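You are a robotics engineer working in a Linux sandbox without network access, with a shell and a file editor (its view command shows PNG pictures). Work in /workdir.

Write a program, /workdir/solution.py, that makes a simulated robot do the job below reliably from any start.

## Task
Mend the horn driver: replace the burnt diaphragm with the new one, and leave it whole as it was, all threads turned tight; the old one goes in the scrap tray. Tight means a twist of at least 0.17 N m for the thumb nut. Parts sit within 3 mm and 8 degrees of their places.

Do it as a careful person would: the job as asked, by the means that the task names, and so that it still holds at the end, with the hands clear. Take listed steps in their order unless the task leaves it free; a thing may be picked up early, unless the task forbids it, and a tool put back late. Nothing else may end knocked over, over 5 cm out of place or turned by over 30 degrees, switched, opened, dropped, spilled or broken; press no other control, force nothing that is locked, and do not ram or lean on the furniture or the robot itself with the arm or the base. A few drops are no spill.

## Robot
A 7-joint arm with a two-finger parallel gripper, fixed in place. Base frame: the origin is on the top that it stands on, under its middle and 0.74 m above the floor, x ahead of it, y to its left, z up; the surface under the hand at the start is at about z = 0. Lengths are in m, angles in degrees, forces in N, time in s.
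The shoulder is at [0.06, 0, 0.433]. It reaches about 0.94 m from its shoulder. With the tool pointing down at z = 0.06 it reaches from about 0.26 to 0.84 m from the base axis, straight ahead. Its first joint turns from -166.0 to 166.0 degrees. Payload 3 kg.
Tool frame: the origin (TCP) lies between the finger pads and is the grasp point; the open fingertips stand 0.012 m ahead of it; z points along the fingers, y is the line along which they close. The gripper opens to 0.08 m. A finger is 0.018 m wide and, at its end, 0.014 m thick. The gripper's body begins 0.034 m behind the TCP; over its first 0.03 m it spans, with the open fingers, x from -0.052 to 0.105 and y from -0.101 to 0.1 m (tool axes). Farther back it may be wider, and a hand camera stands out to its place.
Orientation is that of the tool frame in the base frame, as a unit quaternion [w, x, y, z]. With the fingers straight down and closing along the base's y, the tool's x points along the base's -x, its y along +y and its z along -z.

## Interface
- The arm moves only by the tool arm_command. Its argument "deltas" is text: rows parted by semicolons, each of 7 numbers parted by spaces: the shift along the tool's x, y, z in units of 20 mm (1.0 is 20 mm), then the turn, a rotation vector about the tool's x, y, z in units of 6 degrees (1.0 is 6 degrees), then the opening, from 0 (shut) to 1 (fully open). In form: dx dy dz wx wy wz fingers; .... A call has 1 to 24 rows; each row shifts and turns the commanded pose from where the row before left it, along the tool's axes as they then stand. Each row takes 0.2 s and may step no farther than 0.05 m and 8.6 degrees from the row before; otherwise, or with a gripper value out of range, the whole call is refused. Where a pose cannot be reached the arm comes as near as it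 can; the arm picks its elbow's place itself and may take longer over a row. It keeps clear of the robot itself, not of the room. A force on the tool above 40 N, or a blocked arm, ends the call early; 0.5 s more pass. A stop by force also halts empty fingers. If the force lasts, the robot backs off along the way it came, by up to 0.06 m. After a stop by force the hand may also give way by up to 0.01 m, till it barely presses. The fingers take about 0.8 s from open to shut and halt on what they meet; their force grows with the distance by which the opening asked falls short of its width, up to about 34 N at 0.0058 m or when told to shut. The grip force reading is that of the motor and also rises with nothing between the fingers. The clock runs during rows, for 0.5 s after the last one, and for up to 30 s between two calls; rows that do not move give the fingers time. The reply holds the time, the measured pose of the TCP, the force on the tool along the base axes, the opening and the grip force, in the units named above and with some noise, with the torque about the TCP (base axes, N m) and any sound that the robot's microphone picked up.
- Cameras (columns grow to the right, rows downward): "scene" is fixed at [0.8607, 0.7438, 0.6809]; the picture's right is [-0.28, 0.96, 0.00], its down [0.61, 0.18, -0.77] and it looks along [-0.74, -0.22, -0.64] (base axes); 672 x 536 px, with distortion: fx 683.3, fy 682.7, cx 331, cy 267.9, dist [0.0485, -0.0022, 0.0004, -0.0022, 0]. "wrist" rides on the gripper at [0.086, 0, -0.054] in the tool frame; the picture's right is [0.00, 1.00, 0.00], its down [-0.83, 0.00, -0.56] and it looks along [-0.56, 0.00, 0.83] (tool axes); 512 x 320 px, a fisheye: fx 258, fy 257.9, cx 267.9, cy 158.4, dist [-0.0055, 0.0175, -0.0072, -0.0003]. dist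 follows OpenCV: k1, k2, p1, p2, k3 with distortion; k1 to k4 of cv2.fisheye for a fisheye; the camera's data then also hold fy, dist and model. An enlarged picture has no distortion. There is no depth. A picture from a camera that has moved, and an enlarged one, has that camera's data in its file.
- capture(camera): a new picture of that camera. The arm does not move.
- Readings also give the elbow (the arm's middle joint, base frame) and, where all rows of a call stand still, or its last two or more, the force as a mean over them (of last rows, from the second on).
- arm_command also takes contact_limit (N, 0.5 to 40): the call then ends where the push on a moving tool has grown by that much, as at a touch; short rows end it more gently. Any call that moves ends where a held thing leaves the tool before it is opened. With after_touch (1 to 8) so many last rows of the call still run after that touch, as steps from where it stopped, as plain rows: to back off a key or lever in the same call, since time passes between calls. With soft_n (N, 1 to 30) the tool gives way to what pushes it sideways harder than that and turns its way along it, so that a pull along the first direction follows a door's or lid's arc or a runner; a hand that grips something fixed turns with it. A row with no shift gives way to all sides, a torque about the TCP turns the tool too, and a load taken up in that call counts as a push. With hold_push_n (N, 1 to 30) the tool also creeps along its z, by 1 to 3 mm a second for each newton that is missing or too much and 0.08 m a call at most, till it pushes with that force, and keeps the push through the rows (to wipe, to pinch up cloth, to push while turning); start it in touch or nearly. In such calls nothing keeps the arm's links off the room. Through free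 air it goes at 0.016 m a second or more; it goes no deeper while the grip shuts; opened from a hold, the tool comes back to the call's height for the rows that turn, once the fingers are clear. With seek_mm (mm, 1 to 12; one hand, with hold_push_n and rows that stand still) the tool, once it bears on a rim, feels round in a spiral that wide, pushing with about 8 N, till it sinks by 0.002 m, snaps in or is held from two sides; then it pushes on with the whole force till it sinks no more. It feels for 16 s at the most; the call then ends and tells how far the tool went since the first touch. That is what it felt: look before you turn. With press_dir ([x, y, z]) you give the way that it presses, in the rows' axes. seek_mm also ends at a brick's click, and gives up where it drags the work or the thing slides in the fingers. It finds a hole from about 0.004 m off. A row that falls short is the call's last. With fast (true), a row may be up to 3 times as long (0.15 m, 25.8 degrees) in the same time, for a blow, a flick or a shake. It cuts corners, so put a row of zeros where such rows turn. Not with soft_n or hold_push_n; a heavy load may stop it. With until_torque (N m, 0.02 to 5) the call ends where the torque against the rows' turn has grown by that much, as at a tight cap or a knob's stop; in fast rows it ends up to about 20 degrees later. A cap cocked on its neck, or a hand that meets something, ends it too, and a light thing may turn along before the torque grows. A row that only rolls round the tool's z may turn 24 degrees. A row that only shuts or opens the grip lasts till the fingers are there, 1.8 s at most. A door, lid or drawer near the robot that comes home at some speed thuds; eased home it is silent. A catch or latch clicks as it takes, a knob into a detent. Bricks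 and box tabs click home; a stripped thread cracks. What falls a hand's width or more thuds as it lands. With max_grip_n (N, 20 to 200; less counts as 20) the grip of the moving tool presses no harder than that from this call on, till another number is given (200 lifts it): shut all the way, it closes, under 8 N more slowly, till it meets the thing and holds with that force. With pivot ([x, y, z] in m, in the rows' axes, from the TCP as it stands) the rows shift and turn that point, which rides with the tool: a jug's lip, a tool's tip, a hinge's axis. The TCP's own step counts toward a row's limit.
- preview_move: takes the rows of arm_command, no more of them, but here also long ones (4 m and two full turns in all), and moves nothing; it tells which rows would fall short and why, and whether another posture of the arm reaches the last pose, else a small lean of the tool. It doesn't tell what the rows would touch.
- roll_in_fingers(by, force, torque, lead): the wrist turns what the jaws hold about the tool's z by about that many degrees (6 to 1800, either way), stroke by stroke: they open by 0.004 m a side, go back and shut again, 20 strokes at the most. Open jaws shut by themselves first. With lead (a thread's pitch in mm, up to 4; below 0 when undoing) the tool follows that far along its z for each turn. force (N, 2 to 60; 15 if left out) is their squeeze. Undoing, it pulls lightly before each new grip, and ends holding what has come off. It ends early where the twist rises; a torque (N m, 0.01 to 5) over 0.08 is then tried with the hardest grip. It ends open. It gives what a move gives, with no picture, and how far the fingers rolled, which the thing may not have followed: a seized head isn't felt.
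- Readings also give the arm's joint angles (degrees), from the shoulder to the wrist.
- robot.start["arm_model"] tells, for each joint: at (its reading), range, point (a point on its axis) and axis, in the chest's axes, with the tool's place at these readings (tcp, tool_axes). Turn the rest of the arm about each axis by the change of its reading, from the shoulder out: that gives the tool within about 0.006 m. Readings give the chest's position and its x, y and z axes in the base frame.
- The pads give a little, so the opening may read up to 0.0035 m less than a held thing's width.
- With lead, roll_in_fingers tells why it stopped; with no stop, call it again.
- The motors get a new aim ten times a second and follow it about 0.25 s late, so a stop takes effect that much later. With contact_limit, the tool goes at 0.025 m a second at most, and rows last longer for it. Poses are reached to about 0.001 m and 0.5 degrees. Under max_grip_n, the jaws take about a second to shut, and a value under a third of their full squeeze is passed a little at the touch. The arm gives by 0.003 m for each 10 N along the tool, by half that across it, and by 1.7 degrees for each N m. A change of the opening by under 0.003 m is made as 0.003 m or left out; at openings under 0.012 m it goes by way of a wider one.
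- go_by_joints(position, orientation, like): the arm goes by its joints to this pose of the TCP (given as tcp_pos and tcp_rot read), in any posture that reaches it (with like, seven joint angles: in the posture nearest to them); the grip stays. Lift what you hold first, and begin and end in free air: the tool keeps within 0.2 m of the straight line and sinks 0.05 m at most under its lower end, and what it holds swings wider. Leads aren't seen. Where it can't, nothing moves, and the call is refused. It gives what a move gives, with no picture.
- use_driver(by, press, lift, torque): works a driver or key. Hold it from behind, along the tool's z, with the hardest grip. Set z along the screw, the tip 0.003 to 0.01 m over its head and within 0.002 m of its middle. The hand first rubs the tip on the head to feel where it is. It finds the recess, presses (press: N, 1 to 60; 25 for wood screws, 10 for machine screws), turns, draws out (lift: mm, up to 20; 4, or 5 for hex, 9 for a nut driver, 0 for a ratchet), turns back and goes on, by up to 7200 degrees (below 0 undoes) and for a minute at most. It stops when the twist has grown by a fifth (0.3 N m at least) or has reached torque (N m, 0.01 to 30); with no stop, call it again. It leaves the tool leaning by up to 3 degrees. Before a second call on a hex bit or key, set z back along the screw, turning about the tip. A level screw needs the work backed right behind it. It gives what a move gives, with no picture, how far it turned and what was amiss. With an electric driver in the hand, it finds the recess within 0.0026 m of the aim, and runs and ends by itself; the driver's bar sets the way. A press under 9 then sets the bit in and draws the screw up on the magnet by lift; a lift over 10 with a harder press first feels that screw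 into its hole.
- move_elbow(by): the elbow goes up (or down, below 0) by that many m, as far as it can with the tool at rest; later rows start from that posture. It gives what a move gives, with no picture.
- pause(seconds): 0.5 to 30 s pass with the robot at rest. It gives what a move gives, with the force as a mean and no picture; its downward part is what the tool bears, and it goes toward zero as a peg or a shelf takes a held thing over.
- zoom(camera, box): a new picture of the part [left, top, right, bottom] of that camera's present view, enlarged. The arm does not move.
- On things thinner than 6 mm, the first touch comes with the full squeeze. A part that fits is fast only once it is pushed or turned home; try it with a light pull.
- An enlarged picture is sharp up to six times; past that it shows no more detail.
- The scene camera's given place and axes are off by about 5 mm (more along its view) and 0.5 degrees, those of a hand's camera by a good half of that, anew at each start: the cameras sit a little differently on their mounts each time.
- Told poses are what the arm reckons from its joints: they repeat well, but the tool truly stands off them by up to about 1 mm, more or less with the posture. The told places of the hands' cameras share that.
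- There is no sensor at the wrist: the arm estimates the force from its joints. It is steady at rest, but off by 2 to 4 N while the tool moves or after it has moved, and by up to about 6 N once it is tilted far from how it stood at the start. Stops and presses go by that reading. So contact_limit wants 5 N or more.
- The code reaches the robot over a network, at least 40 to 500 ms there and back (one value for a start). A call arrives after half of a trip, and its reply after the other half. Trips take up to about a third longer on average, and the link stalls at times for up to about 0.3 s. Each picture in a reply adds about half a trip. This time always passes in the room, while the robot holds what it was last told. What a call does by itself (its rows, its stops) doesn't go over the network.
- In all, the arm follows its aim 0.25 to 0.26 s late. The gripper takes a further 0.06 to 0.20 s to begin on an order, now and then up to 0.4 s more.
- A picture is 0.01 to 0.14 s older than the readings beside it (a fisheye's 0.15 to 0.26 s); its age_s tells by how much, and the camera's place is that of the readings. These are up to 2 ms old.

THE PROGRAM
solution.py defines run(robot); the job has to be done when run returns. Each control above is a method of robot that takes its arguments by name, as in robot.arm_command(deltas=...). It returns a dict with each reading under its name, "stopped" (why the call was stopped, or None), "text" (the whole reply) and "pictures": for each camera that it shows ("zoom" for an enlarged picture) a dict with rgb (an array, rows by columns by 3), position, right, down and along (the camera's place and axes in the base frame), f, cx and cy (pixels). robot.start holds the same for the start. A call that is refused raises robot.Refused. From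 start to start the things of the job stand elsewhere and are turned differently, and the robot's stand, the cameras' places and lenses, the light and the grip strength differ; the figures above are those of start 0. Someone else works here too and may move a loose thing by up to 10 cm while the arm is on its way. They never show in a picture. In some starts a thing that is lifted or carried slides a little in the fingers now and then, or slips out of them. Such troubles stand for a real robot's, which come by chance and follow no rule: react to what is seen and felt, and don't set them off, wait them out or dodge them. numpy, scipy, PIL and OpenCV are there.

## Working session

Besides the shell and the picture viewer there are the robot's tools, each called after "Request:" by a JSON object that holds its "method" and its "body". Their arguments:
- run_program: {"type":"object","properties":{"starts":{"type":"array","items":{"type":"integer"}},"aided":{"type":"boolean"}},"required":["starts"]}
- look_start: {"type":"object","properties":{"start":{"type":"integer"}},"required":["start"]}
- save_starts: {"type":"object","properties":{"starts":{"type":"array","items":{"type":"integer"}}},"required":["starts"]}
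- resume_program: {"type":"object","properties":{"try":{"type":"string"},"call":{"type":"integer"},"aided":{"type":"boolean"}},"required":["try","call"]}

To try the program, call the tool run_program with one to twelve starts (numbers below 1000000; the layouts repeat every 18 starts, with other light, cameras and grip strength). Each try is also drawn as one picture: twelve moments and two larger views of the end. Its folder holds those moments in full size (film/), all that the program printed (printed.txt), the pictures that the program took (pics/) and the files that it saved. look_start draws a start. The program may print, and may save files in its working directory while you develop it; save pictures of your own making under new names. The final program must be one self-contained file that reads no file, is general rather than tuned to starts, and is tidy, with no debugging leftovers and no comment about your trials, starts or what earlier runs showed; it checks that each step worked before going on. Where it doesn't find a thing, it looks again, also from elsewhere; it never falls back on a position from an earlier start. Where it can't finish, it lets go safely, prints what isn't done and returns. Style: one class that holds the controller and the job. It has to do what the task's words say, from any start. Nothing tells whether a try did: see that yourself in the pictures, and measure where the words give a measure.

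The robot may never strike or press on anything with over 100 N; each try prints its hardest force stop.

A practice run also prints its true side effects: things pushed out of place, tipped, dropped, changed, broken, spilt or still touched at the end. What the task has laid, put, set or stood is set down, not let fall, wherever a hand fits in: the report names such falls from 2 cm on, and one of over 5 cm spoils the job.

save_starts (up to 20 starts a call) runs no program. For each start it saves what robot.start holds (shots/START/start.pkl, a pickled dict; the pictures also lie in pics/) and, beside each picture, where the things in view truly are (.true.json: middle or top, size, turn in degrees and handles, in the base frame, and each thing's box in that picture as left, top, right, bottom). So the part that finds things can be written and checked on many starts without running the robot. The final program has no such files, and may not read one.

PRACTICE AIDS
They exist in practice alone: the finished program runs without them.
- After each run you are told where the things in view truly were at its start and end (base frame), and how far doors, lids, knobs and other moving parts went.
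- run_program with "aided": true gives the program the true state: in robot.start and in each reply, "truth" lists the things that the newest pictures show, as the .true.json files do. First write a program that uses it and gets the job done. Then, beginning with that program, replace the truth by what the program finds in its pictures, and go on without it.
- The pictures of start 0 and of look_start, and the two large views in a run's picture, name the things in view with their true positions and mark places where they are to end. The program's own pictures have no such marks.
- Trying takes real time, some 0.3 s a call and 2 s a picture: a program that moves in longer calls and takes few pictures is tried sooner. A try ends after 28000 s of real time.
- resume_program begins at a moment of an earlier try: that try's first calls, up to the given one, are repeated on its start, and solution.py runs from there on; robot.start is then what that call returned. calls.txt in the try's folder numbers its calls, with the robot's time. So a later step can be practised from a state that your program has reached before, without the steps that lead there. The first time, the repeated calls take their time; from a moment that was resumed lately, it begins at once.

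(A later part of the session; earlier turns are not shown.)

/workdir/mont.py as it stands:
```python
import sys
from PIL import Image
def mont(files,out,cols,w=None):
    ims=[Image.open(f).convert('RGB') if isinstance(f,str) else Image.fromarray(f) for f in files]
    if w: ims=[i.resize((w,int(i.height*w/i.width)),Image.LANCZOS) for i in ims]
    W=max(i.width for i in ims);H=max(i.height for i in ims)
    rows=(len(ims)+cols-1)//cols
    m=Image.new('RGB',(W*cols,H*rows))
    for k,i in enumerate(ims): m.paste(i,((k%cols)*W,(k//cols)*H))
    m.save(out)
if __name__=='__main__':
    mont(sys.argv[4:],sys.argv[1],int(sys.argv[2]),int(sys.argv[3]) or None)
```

```bash
cd /workdir && cat > geo.py <<'E'
import numpy as np, cv2, pickle, json, glob
from scipy.spatial.transform import Rotation as Rot
def load(s): return pickle.load(open(f'shots/{s}/start.pkl','rb'))
def loadpic(f):
    p=json.load(open(f.replace('.png','.json'))); p['rgb']=cv2.imread(f)[:,:,::-1].copy(); return p
def proj(pic,P):
    A=np.array([pic['right'],pic['down'],pic['along']]); v=(np.asarray(P,float)-pic['position'])@A.T
    m=pic.get('model')
    if m=='fisheye':
        r=np.hypot(v[...,0],v[...,1]); t=np.arctan2(r,v[...,2]); k=pic['dist']; td=t*(1+k[0]*t**2+k[1]*t**4+k[2]*t**6+k[3]*t**8); x,y=v[...,0]*td/r,v[...,1]*td/r
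    else:
        x,y=v[...,0]/v[...,2],v[...,1]/v[...,2]
        if m=='radial':
            k=pic['dist']; r2=x*x+y*y; f=1+k[0]*r2+k[1]*r2*r2+k[4]*r2**3
            x,y=x*f+2*k[2]*x*y+k[3]*(r2+2*x*x),y*f+k[2]*(r2+2*y*y)+2*k[3]*x*y
    return np.stack([pic['f']*x+pic['cx'],pic.get('fy',pic['f'])*y+pic['cy']],-1)
def rect(pic,c,half,res,z):
    g=np.arange(-half,half,res); X,Y=np.meshgrid(c[0]+g,c[1]-g); uv=proj(pic,np.stack([X,Y,X*0+z],-1)).astype(np.float32)
    return cv2.remap(pic['rgb'],uv[...,0],uv[...,1],cv2.INTER_LINEAR)
def quat2R(q): return Rot.from_quat([q[1],q[2],q[3],q[0]]).as_matrix()
E
python3 - <<'E'
from geo import *
from mont import mont
ims=[]
for s in (0,2,3,10,11,5,7,17):
    p=load(s)['pictures']['scene']; im=rect(p,(0,0),0.3,0.00125,0.1)
    im=(255*(im/255.)**0.5).astype(np.uint8)
    for k in range(0,480,40): im[k,::4]=(0,255,0); im[::4,k]=(0,255,0)
    im[240,:]=(255,0,0); im[:,240]=(255,0,0)
    ims.append(im)
mont(ims,'v/a.png',4)
E
```

```text
(no output)
```

View /workdir/v/a.png

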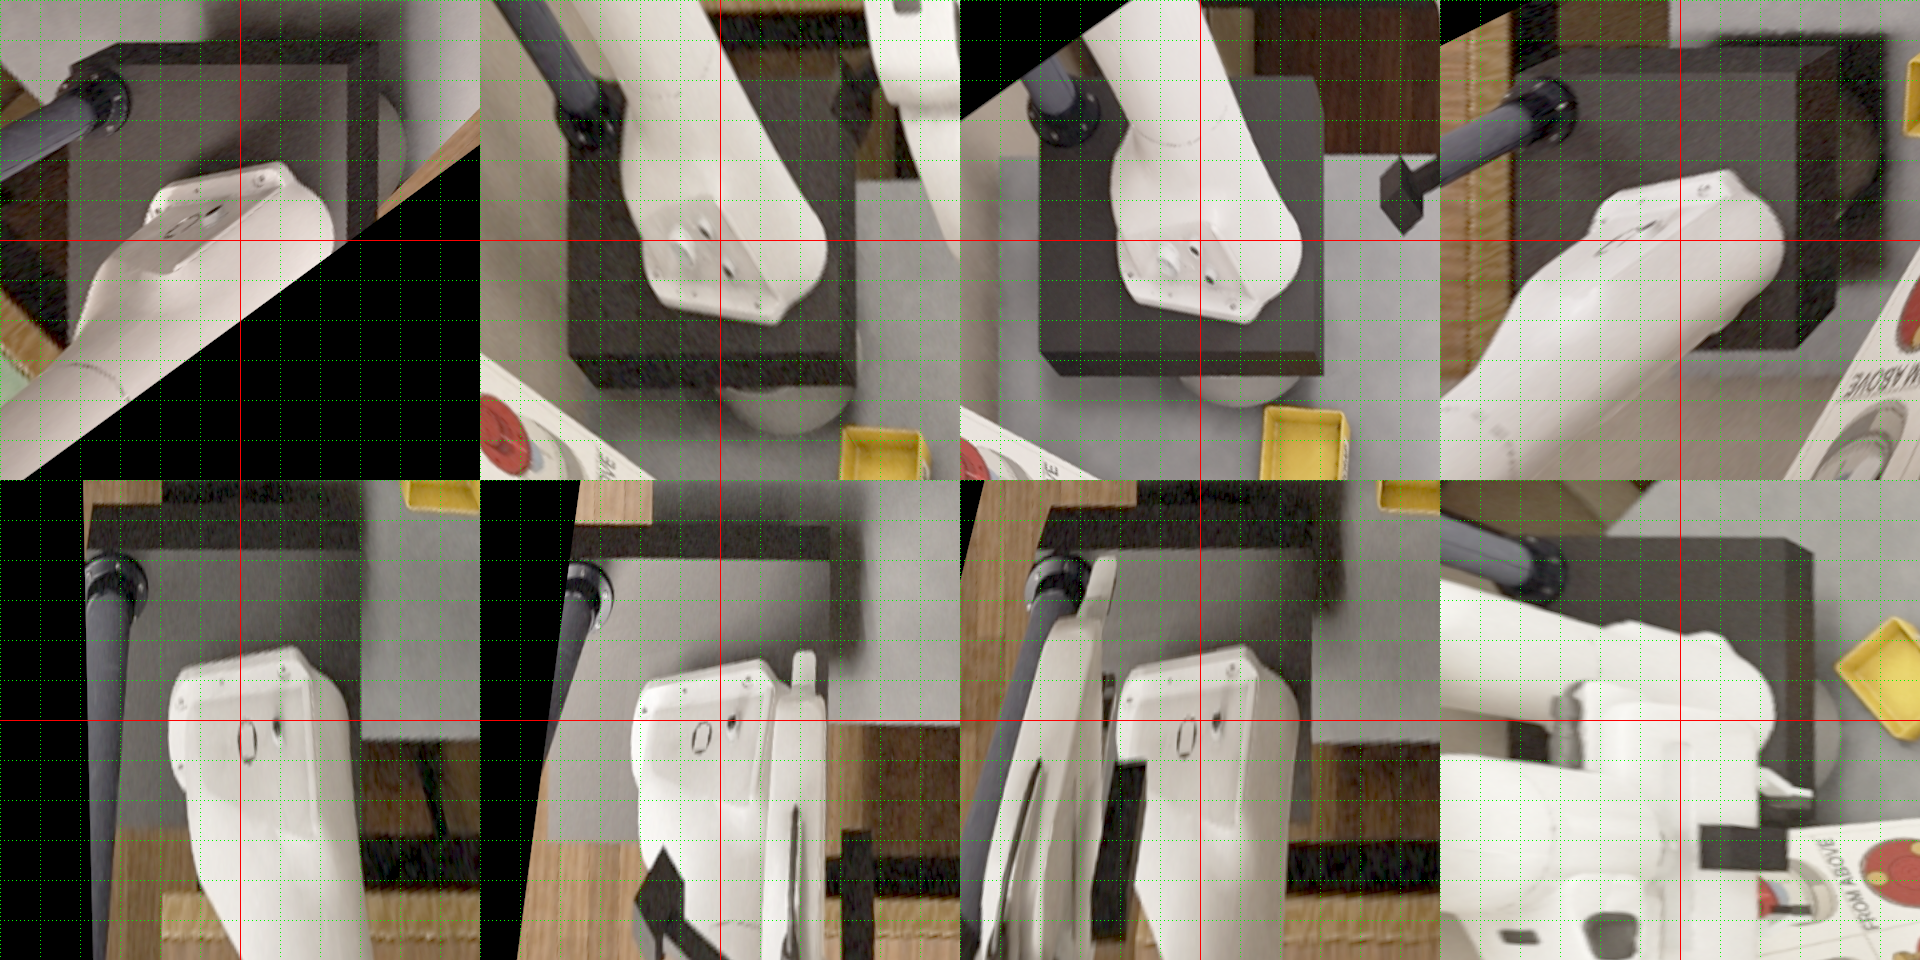

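```bash
cd /workdir && python3 - <<'E'
from geo import *
from mont import mont
import os
ims=[]
L=[]
for s in map(int,os.listdir('shots')):
    d=load(s); p=d['pictures']['scene']; R=quat2R(d['tcp_rot']); t=np.array(d['tcp_pos'])
    v=R.T@(p['position']-t); v/=np.linalg.norm(v)
    uv=proj(p,[t,t-R[:,2]*0.15,t+R@[0.1,0,-0.06]])
    if (uv>0).all() and (uv[:,0]<672).all(): L.append((s,v))
A=sorted(L,key=lambda e:-abs(e[1][1]))[:3]; Bb=sorted(L,key=lambda e:-abs(e[1][0]))[:1]
for (s,v),ax in [(a,0) for a in A]+[(b,1) for b in Bb]:
    print(s,v.round(2))
    d=load(s); p=d['pictures']['scene']; R=quat2R(d['tcp_rot']); t=np.array(d['tcp_pos'])
    g=np.arange(-0.14,0.14,0.0005); h=np.arange(-0.24,0.04,0.0005); X,Z=np.meshgrid(g,h)
    P=np.stack([X,0*X,Z] if ax==0 else [0*X,X,Z],-1)@R.T+t; uv=proj(p,P).astype(np.float32)
    im=cv2.remap(p['rgb'],uv[...,0],uv[...,1],cv2.INTER_CUBIC); im=(255*(im/255.)**0.6).astype(np.uint8)
    for k in range(0,560,40): im[k,::4]=(0,255,0); im[::4,k]=(0,255,0)
    im[480,:]=(255,0,0); im[:,280]=(255,0,0); ims.append(im)
mont(ims,'v/a.png',4,480)
E
```

```text
7 [-0.2   0.87 -0.44]
5 [-0.03  0.86 -0.51]
2 [-0.23 -0.82 -0.52]
27 [-0.9   0.13 -0.43]
```

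View /workdir/v/a.png

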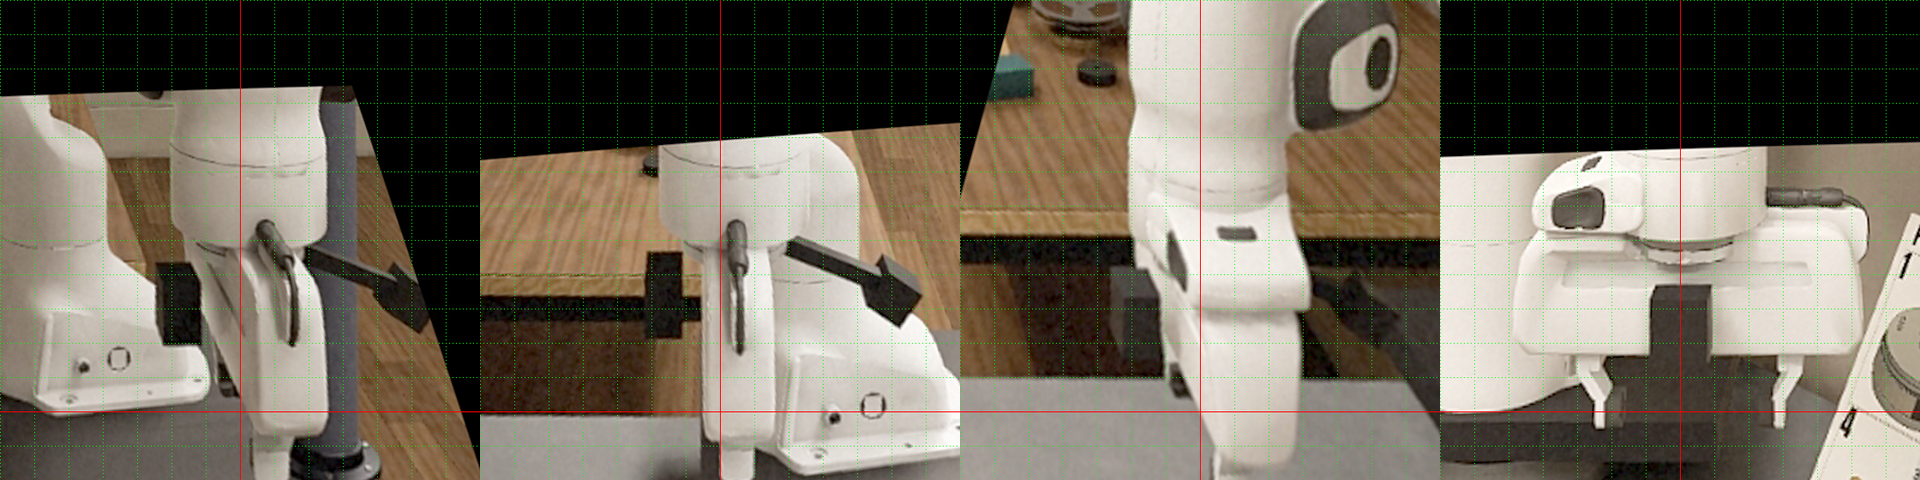

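```bash
cd /workdir && ls && cat geo.py lib1.py tab.py mont.py pr.sh && ls runs && ls shots
```

```text
geo.py
lib0.py
lib1.py
mont.py
pics
pr.sh
runs
shots
solution.py
start0
tab.py
v
import numpy as np, cv2, pickle, json, glob
from scipy.spatial.transform import Rotation as Rot
def load(s): return pickle.load(open(f'shots/{s}/start.pkl','rb'))
def loadpic(f):
    p=json.load(open(f.replace('.png','.json'))); p['rgb']=cv2.imread(f)[:,:,::-1].copy(); return p
def proj(pic,P):
    A=np.array([pic['right'],pic['down'],pic['along']]); v=(np.asarray(P,float)-pic['position'])@A.T
    m=pic.get('model')
    if m=='fisheye':
        r=np.hypot(v[...,0],v[...,1]); t=np.arctan2(r,v[...,2]); k=pic['dist']; td=t*(1+k[0]*t**2+k[1]*t**4+k[2]*t**6+k[3]*t**8); x,y=v[...,0]*td/r,v[...,1]*td/r
    else:
        x,y=v[...,0]/v[...,2],v[...,1]/v[...,2]
        if m=='radial':
            k=pic['dist']; r2=x*x+y*y; f=1+k[0]*r2+k[1]*r2*r2+k[4]*r2**3
            x,y=x*f+2*k[2]*x*y+k[3]*(r2+2*x*x),y*f+k[2]*(r2+2*y*y)+2*k[3]*x*y
    return np.stack([pic['f']*x+pic['cx'],pic.get('fy',pic['f'])*y+pic['cy']],-1)
def rect(pic,c,half,res,z):
    g=np.arange(-half,half,res); X,Y=np.meshgrid(c[0]+g,c[1]-g); uv=proj(pic,np.stack([X,Y,X*0+z],-1)).astype(np.float32)
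    return cv2.remap(pic['rgb'],uv[...,0],uv[...,1],cv2.INTER_LINEAR)
def quat2R(q): return Rot.from_quat([q[1],q[2],q[3],q[0]]).as_matrix()
import numpy as np, cv2, os, time, pickle
from scipy.spatial.transform import Rotation as Rot
def quat2R(q): return Rot.from_quat([q[1],q[2],q[3],q[0]]).as_matrix()
def down(yaw):
    return Rot.from_euler('z',yaw,degrees=True).as_matrix()@np.diag([-1.,1,-1])
def az(p): return np.degrees(np.arctan2(p[1],p[0]-0.06))
class B:
    def __init__(s,robot):
        s.r=robot; s.take(robot.start); s.g=s.last['opening']/0.08
        if s.last['grip_force']>10: s.g=0
        s.sync(); s.n=0
    def sync(s):
        s.cp=s.p.copy(); y=np.degrees(np.arctan2(-s.R[0,1],s.R[1,1])); ref=az(s.p)-s.last['joint angles'][6]
        s.psi=ref+(y-ref+180)%360-180; s.cR=s.R.copy()
    def take(s,r):
        s.last=r; s.p=np.array(r['tcp_pos']); s.R=quat2R(r['tcp_rot']); return r
    def show(s,tag=''):
        r=s.last
        L=[l for l in r['text'].split('\n') if not l.startswith(('elbow','chest','tcp_rot','joints allow'))]
        print(tag,'|',' '.join(L).replace('wrist_torque','T').replace('tcp_','').replace('joint angles','q').replace(', ',','),'cmd',np.round(s.cp,4),'psi %.1f'%np.degrees(np.arctan2(-s.R[0,1],s.R[1,1])))
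    def tr(s,*name):
        print('  ',[(t['name'][:5],t['centre'],t['yaw'],t['tilt']) for t in s.r.capture(camera='scene')['truth'] if t['name'] in name])
    def truth(s,name):
        return [t for t in s.last.get('truth',[]) if t['name']==name]
    def run(s,poses,**kw):
        rows=[]
        for p,psi,g in poses:
            R=down(psi); p=np.array(p,float)
            w=np.degrees(Rot.from_matrix(s.cR.T@R).as_rotvec())/6
            rows.append([*(s.cR.T@(p-s.cp)/0.02),*w,g]); s.cp,s.cR,s.psi,s.g=p,R,psi,g
        for k in range(0,len(rows),24):
            s.take(s.r.arm_command(deltas=';'.join(' '.join('%.5f'%v for v in r) for r in rows[k:k+24]),**kw))
            if s.last['stopped']: s.sync(); break
        return s.last
    def line(s,p=None,psi=None,g=None,step=0.03,still=0):
        p=s.cp if p is None else np.array(p,float); psi=s.psi if psi is None else psi; g=s.g if g is None else g
        n=int(max(1,np.ceil(np.linalg.norm(p-s.cp)/step),np.ceil(abs(psi-s.psi)/8)))
        return [(s.cp+(p-s.cp)*min(1,k/n),s.psi+(psi-s.psi)*min(1,k/n),g) for k in range(1,n+1+still)]
    def go(s,p=None,psi=None,g=None,step=0.03,still=0,**kw):
        return s.run(s.line(p,psi,g,step,still),**kw)
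    def zoomat(s,P,half,save=None):
        c=s.p+s.R@[0.086,0,-0.054]; ax=np.array([[0,1,0],[-.828,0,-.561],[-.561,0,.828]])@s.R.T
        v=ax@(np.array(P)-c); th=np.arctan2(np.hypot(v[0],v[1]),v[2]); u=258*th*v[:2]/np.hypot(v[0],v[1])+[262,159]
        h=258*half/np.linalg.norm(v); W,H=512,320
        box=[max(0,u[0]-h),max(0,u[1]-h),min(W,u[0]+h),min(H,u[1]+h)]
        r=s.r.zoom(camera='wrist',box=[int(b) for b in box]); return r
import json,pickle,numpy as np,sys
for s in (map(int,sys.argv[1:]) if len(sys.argv)>1 else range(18)):
    d=pickle.load(open(f'shots/{s}/start.pkl','rb'))
    T={}
    for c in('wrist','scene'):
        t=json.load(open(f'shots/{s}/pics/000_{c}.true.json'))['things']
        for x in t: T.setdefault(x['name'],{})[tuple(x.get('centre',x.get('top')))]=x
    print('---',s,d['tcp_pos'],d['tcp_rot'],d['joint angles'],'chest',d['chest position'])
    m=list(T.get('driver magnet',T.get('driver cover')).values())[0]
    a=np.radians(m['yaw']);R=np.array([[np.cos(a),np.sin(a)],[-np.sin(a),np.cos(a)]])
    for n in T:
        for p,x in T[n].items():
            print('  %-15s'%n,p,'rel',np.round(R@(np.array(p[:2])-m['centre'][:2]),3),'r=%.2f'%np.hypot(*p[:2]),x['size'],'yaw',x['yaw'],'tilt',x.get('tilt'),x.get('foot_top_z'))
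import sys
from PIL import Image
def mont(files,out,cols,w=None):
    ims=[Image.open(f).convert('RGB') if isinstance(f,str) else Image.fromarray(f) for f in files]
    if w: ims=[i.resize((w,int(i.height*w/i.width)),Image.LANCZOS) for i in ims]
    W=max(i.width for i in ims);H=max(i.height for i in ims)
    rows=(len(ims)+cols-1)//cols
    m=Image.new('RGB',(W*cols,H*rows))
    for k,i in enumerate(ims): m.paste(i,((k%cols)*W,(k//cols)*H))
    m.save(out)
if __name__=='__main__':
    mont(sys.argv[4:],sys.argv[1],int(sys.argv[2]),int(sys.argv[3]) or None)
d=$(ls -d runs/* | tail -1); echo $d; sed -E "s/ q: \[[^]]*\]//; s/mean force: \[[^]]*\]//; s/stops so far: 2,the hardest at 40 N//; s/cmd \[[^]]*\]//; s/time_s: //; s/the commanded pose.*(got|one)//; s/\('thumb', \[0.3[78][^)]*\),//g; /^\.*$/d" $d/printed.txt | cut -c1-${1:-300} | head -70; tail -1 $d/calls.txt; date
002_start1
003_start4
004_start4
005_start4
006_start4
008_start0
008_start10
008_start12
008_start13
008_start3
008_start9
009_start4
010_start4
011_start4
012_start4
013_start4
014_start4
015_start4
016_start4
017_start4
018_start4
0
1
10
11
12
13
14
15
16
17
18
2
21
27
28
3
30
31
36
4
49
5
6
7
8
9
```

```bash
cd /workdir && cat solution.py && cat shots/0/pics/*.true.json | head -150
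```

```text
import numpy as np, cv2, os, time, pickle
from scipy.spatial.transform import Rotation as Rot
def quat2R(q): return Rot.from_quat([q[1],q[2],q[3],q[0]]).as_matrix()
def down(yaw):
    return Rot.from_euler('z',yaw,degrees=True).as_matrix()@np.diag([-1.,1,-1])
def az(p): return np.degrees(np.arctan2(p[1],p[0]-0.06))
class B:
    def __init__(s,robot):
        s.r=robot; s.take(robot.start); s.g=s.last['opening']/0.08
        if s.last['grip_force']>10: s.g=0
        s.sync(); s.n=0
    def sync(s):
        s.cp=s.p.copy(); y=np.degrees(np.arctan2(-s.R[0,1],s.R[1,1])); ref=az(s.p)-s.last['joint angles'][6]
        s.psi=ref+(y-ref+180)%360-180; s.cR=s.R.copy()
    def take(s,r):
        s.last=r; s.p=np.array(r['tcp_pos']); s.R=quat2R(r['tcp_rot']); return r
    def show(s,tag=''):
        r=s.last
        L=[l for l in r['text'].split('\n') if not l.startswith(('elbow','chest','tcp_rot','joints allow'))]
        print(tag,'|',' '.join(L).replace('wrist_torque','T').replace('tcp_','').replace('joint angles','q').replace(', ',','),'cmd',np.round(s.cp,4),'psi %.1f'%np.degrees(np.arctan2(-s.R[0,1],s.R[1,1])))
    def tr(s,*name):
        print('  ',[(t['name'][:5],t['centre'],t['yaw'],t['tilt']) for t in s.r.capture(camera='scene')['truth'] if t['name'] in name])
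    def truth(s,name):
        return [t for t in s.last.get('truth',[]) if t['name']==name]
    def run(s,poses,**kw):
        rows=[]
        for p,psi,g in poses:
            R=down(psi); p=np.array(p,float)
            w=np.degrees(Rot.from_matrix(s.cR.T@R).as_rotvec())/6
            rows.append([*(s.cR.T@(p-s.cp)/0.02),*w,g]); s.cp,s.cR,s.psi,s.g=p,R,psi,g
        for k in range(0,len(rows),24):
            s.take(s.r.arm_command(deltas=';'.join(' '.join('%.5f'%v for v in r) for r in rows[k:k+24]),**kw))
            if s.last['stopped']: s.sync(); break
        return s.last
    def line(s,p=None,psi=None,g=None,step=0.03,still=0):
        p=s.cp if p is None else np.array(p,float); psi=s.psi if psi is None else psi; g=s.g if g is None else g
        n=int(max(1,np.ceil(np.linalg.norm(p-s.cp)/step),np.ceil(abs(psi-s.psi)/8)))
        return [(s.cp+(p-s.cp)*min(1,k/n),s.psi+(psi-s.psi)*min(1,k/n),g) for k in range(1,n+1+still)]
    def go(s,p=None,psi=None,g=None,step=0.03,still=0,**kw):
        return s.run(s.line(p,psi,g,step,still),**kw)
    def zoomat(s,P,half,save=None):
        c=s.p+s.R@[0.086,0,-0.054]; ax=np.array([[0,1,0],[-.828,0,-.561],[-.561,0,.828]])@s.R.T
        v=ax@(np.array(P)-c); th=np.arctan2(np.hypot(v[0],v[1]),v[2]); u=258*th*v[:2]/np.hypot(v[0],v[1])+[262,159]
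        h=258*half/np.linalg.norm(v); W,H=512,320
        box=[max(0,u[0]-h),max(0,u[1]-h),min(W,u[0]+h),min(H,u[1]+h)]
        r=s.r.zoom(camera='wrist',box=[int(b) for b in box]); return r
def run(robot):
    b=B(robot); b.g=0.42
    xy=np.array([0.2442,-0.3553]); lo=az(xy)-75; hi=lo+240
    P=[*xy,0.0895]
    b.go(P); b.go(P,hi)
    for tq in (None,0.1,0.17,0.17,0.25,0.35,0.5,1.0):
        kw={} if tq is None else dict(torque=tq)
        r=b.take(robot.roll_in_fingers(by=150,lead=1.0,force=20,**kw)); b.sync(); b.g=0.45; b.show('roll %s'%tq)
        T=robot.zoom(camera='wrist',box=[200,200,320,320])['truth']
        print([(t['centre'][2],t['yaw']) for t in T if t['name'] in('thumb nut','driver magnet') and t['centre'][2]>0.03])
        b.go(P)
    print('\n'*3+'.'*1500)
{"time_s": 0.0, "things": [{"name": "new diaphragm", "centre": [0.026, 0.519, 0.017], "size": [0.052, 0.051, 0.014], "yaw": -152.0, "tilt": 31, "foot_top_z": [-0.005, 0.038], "box": [333, 223, 363, 248]}, {"name": "driver cover", "centre": [0.155, 0.552, 0.063], "size": [0.116, 0.115, 0.022], "yaw": 45.0, "tilt": 0, "foot_top_z": [0.052, 0.074], "box": [305, 247, 387, 303]}, {"name": "thumb nut", "centre": [0.123, 0.584, 0.073], "size": [0.025, 0.025, 0.031], "yaw": 45.0, "tilt": 0, "foot_top_z": [0.057, 0.088], "box": [365, 240, 384, 265]}, {"name": "thumb nut", "centre": [0.144, 0.507, 0.073], "size": [0.025, 0.025, 0.031], "yaw": 45.0, "tilt": 0, "foot_top_z": [0.057, 0.088], "box": [309, 240, 327, 264]}, {"name": "thumb nut", "centre": [0.2, 0.563, 0.073], "size": [0.025, 0.025, 0.031], "yaw": 45.0, "tilt": 0, "foot_top_z": [0.057, 0.088], "box": [336, 271, 355, 297]}, {"name": "scrap", "top": [0.354, 0.778, 0.004], "size": [0.122, 0.102], "yaw": 41.0}, {"name": "cork rest", "centre": [0.032, 0.47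, 0.009], "size": [0.08, 0.08, 0.018], "yaw": 44.0, "tilt": 0, "foot_top_z": [0.0, 0.018], "box": [286, 218, 342, 262]}, {"name": "driver magnet", "centre": [0.156, 0.552, 0.033], "size": [0.126, 0.126, 0.065], "yaw": 45.0, "tilt": 0, "foot_top_z": [0.0, 0.065], "box": [302, 268, 389, 327]}, {"name": "driver leaflet", "centre": [0.013, 0.764, 0.133], "size": [0.42, 0.193, 0.265], "yaw": 50.0, "tilt": 0, "foot_top_z": [0.0, 0.265], "box": [371, 48, 675, 381]}]}{"time_s": 0.0, "things": [{"name": "new diaphragm", "centre": [0.026, 0.519, 0.017], "size": [0.052, 0.051, 0.014], "yaw": -152.0, "tilt": 31, "foot_top_z": [-0.005, 0.038], "box": [265, 59, 307, 104]}, {"name": "driver cover", "centre": [0.155, 0.552, 0.063], "size": [0.116, 0.115, 0.022], "yaw": 45.0, "tilt": 0, "foot_top_z": [0.052, 0.074], "box": [265, 147, 351, 217]}, {"name": "thumb nut", "centre": [0.123, 0.584, 0.073], "size": [0.025, 0.025, 0.031], "yaw": 45.0, "tilt": 0, "foot_top_z": [0.057, 0.088], "box": [330, 162, 353, 190]}, {"name": "thumb nut", "centre": [0.144, 0.507, 0.073], "size": [0.025, 0.025, 0.031], "yaw": 45.0, "tilt": 0, "foot_top_z": [0.057, 0.088], "box": [265, 176, 287, 203]}, {"name": "thumb nut", "centre": [0.2, 0.563, 0.073], "size": [0.025, 0.025, 0.031], "yaw": 45.0, "tilt": 0, "foot_top_z": [0.057, 0.088], "box": [307, 209, 327, 232]}, {"name": "scrap", "top": [0.354, 0.778, 0.004], "size": [0.122, 0.102], "yaw": 41.0}, {"name": "cork rest", "centre": [0.032, 0.47, 0.009], "size": [0.08, 0.08, 0.018], "yaw": 44.0, "tilt": 0, "foot_top_z": [0.0, 0.018], "box": [200, 39, 274, 125]}, {"name": "driver magnet", "centre": [0.156, 0.552, 0.033], "size": [0.126, 0.126, 0.065], "yaw": 45.0, "tilt": 0, "foot_top_z": [0.0, 0.065], "box": [261, 129, 351, 192]}, {"name": "driver leaflet", "centre":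 [0.013, 0.764, 0.133], "size": [0.42, 0.193, 0.265], "yaw": 50.0, "tilt": 0, "foot_top_z": [0.0, 0.265], "box": [291, -135, 557, 276]}]}
```

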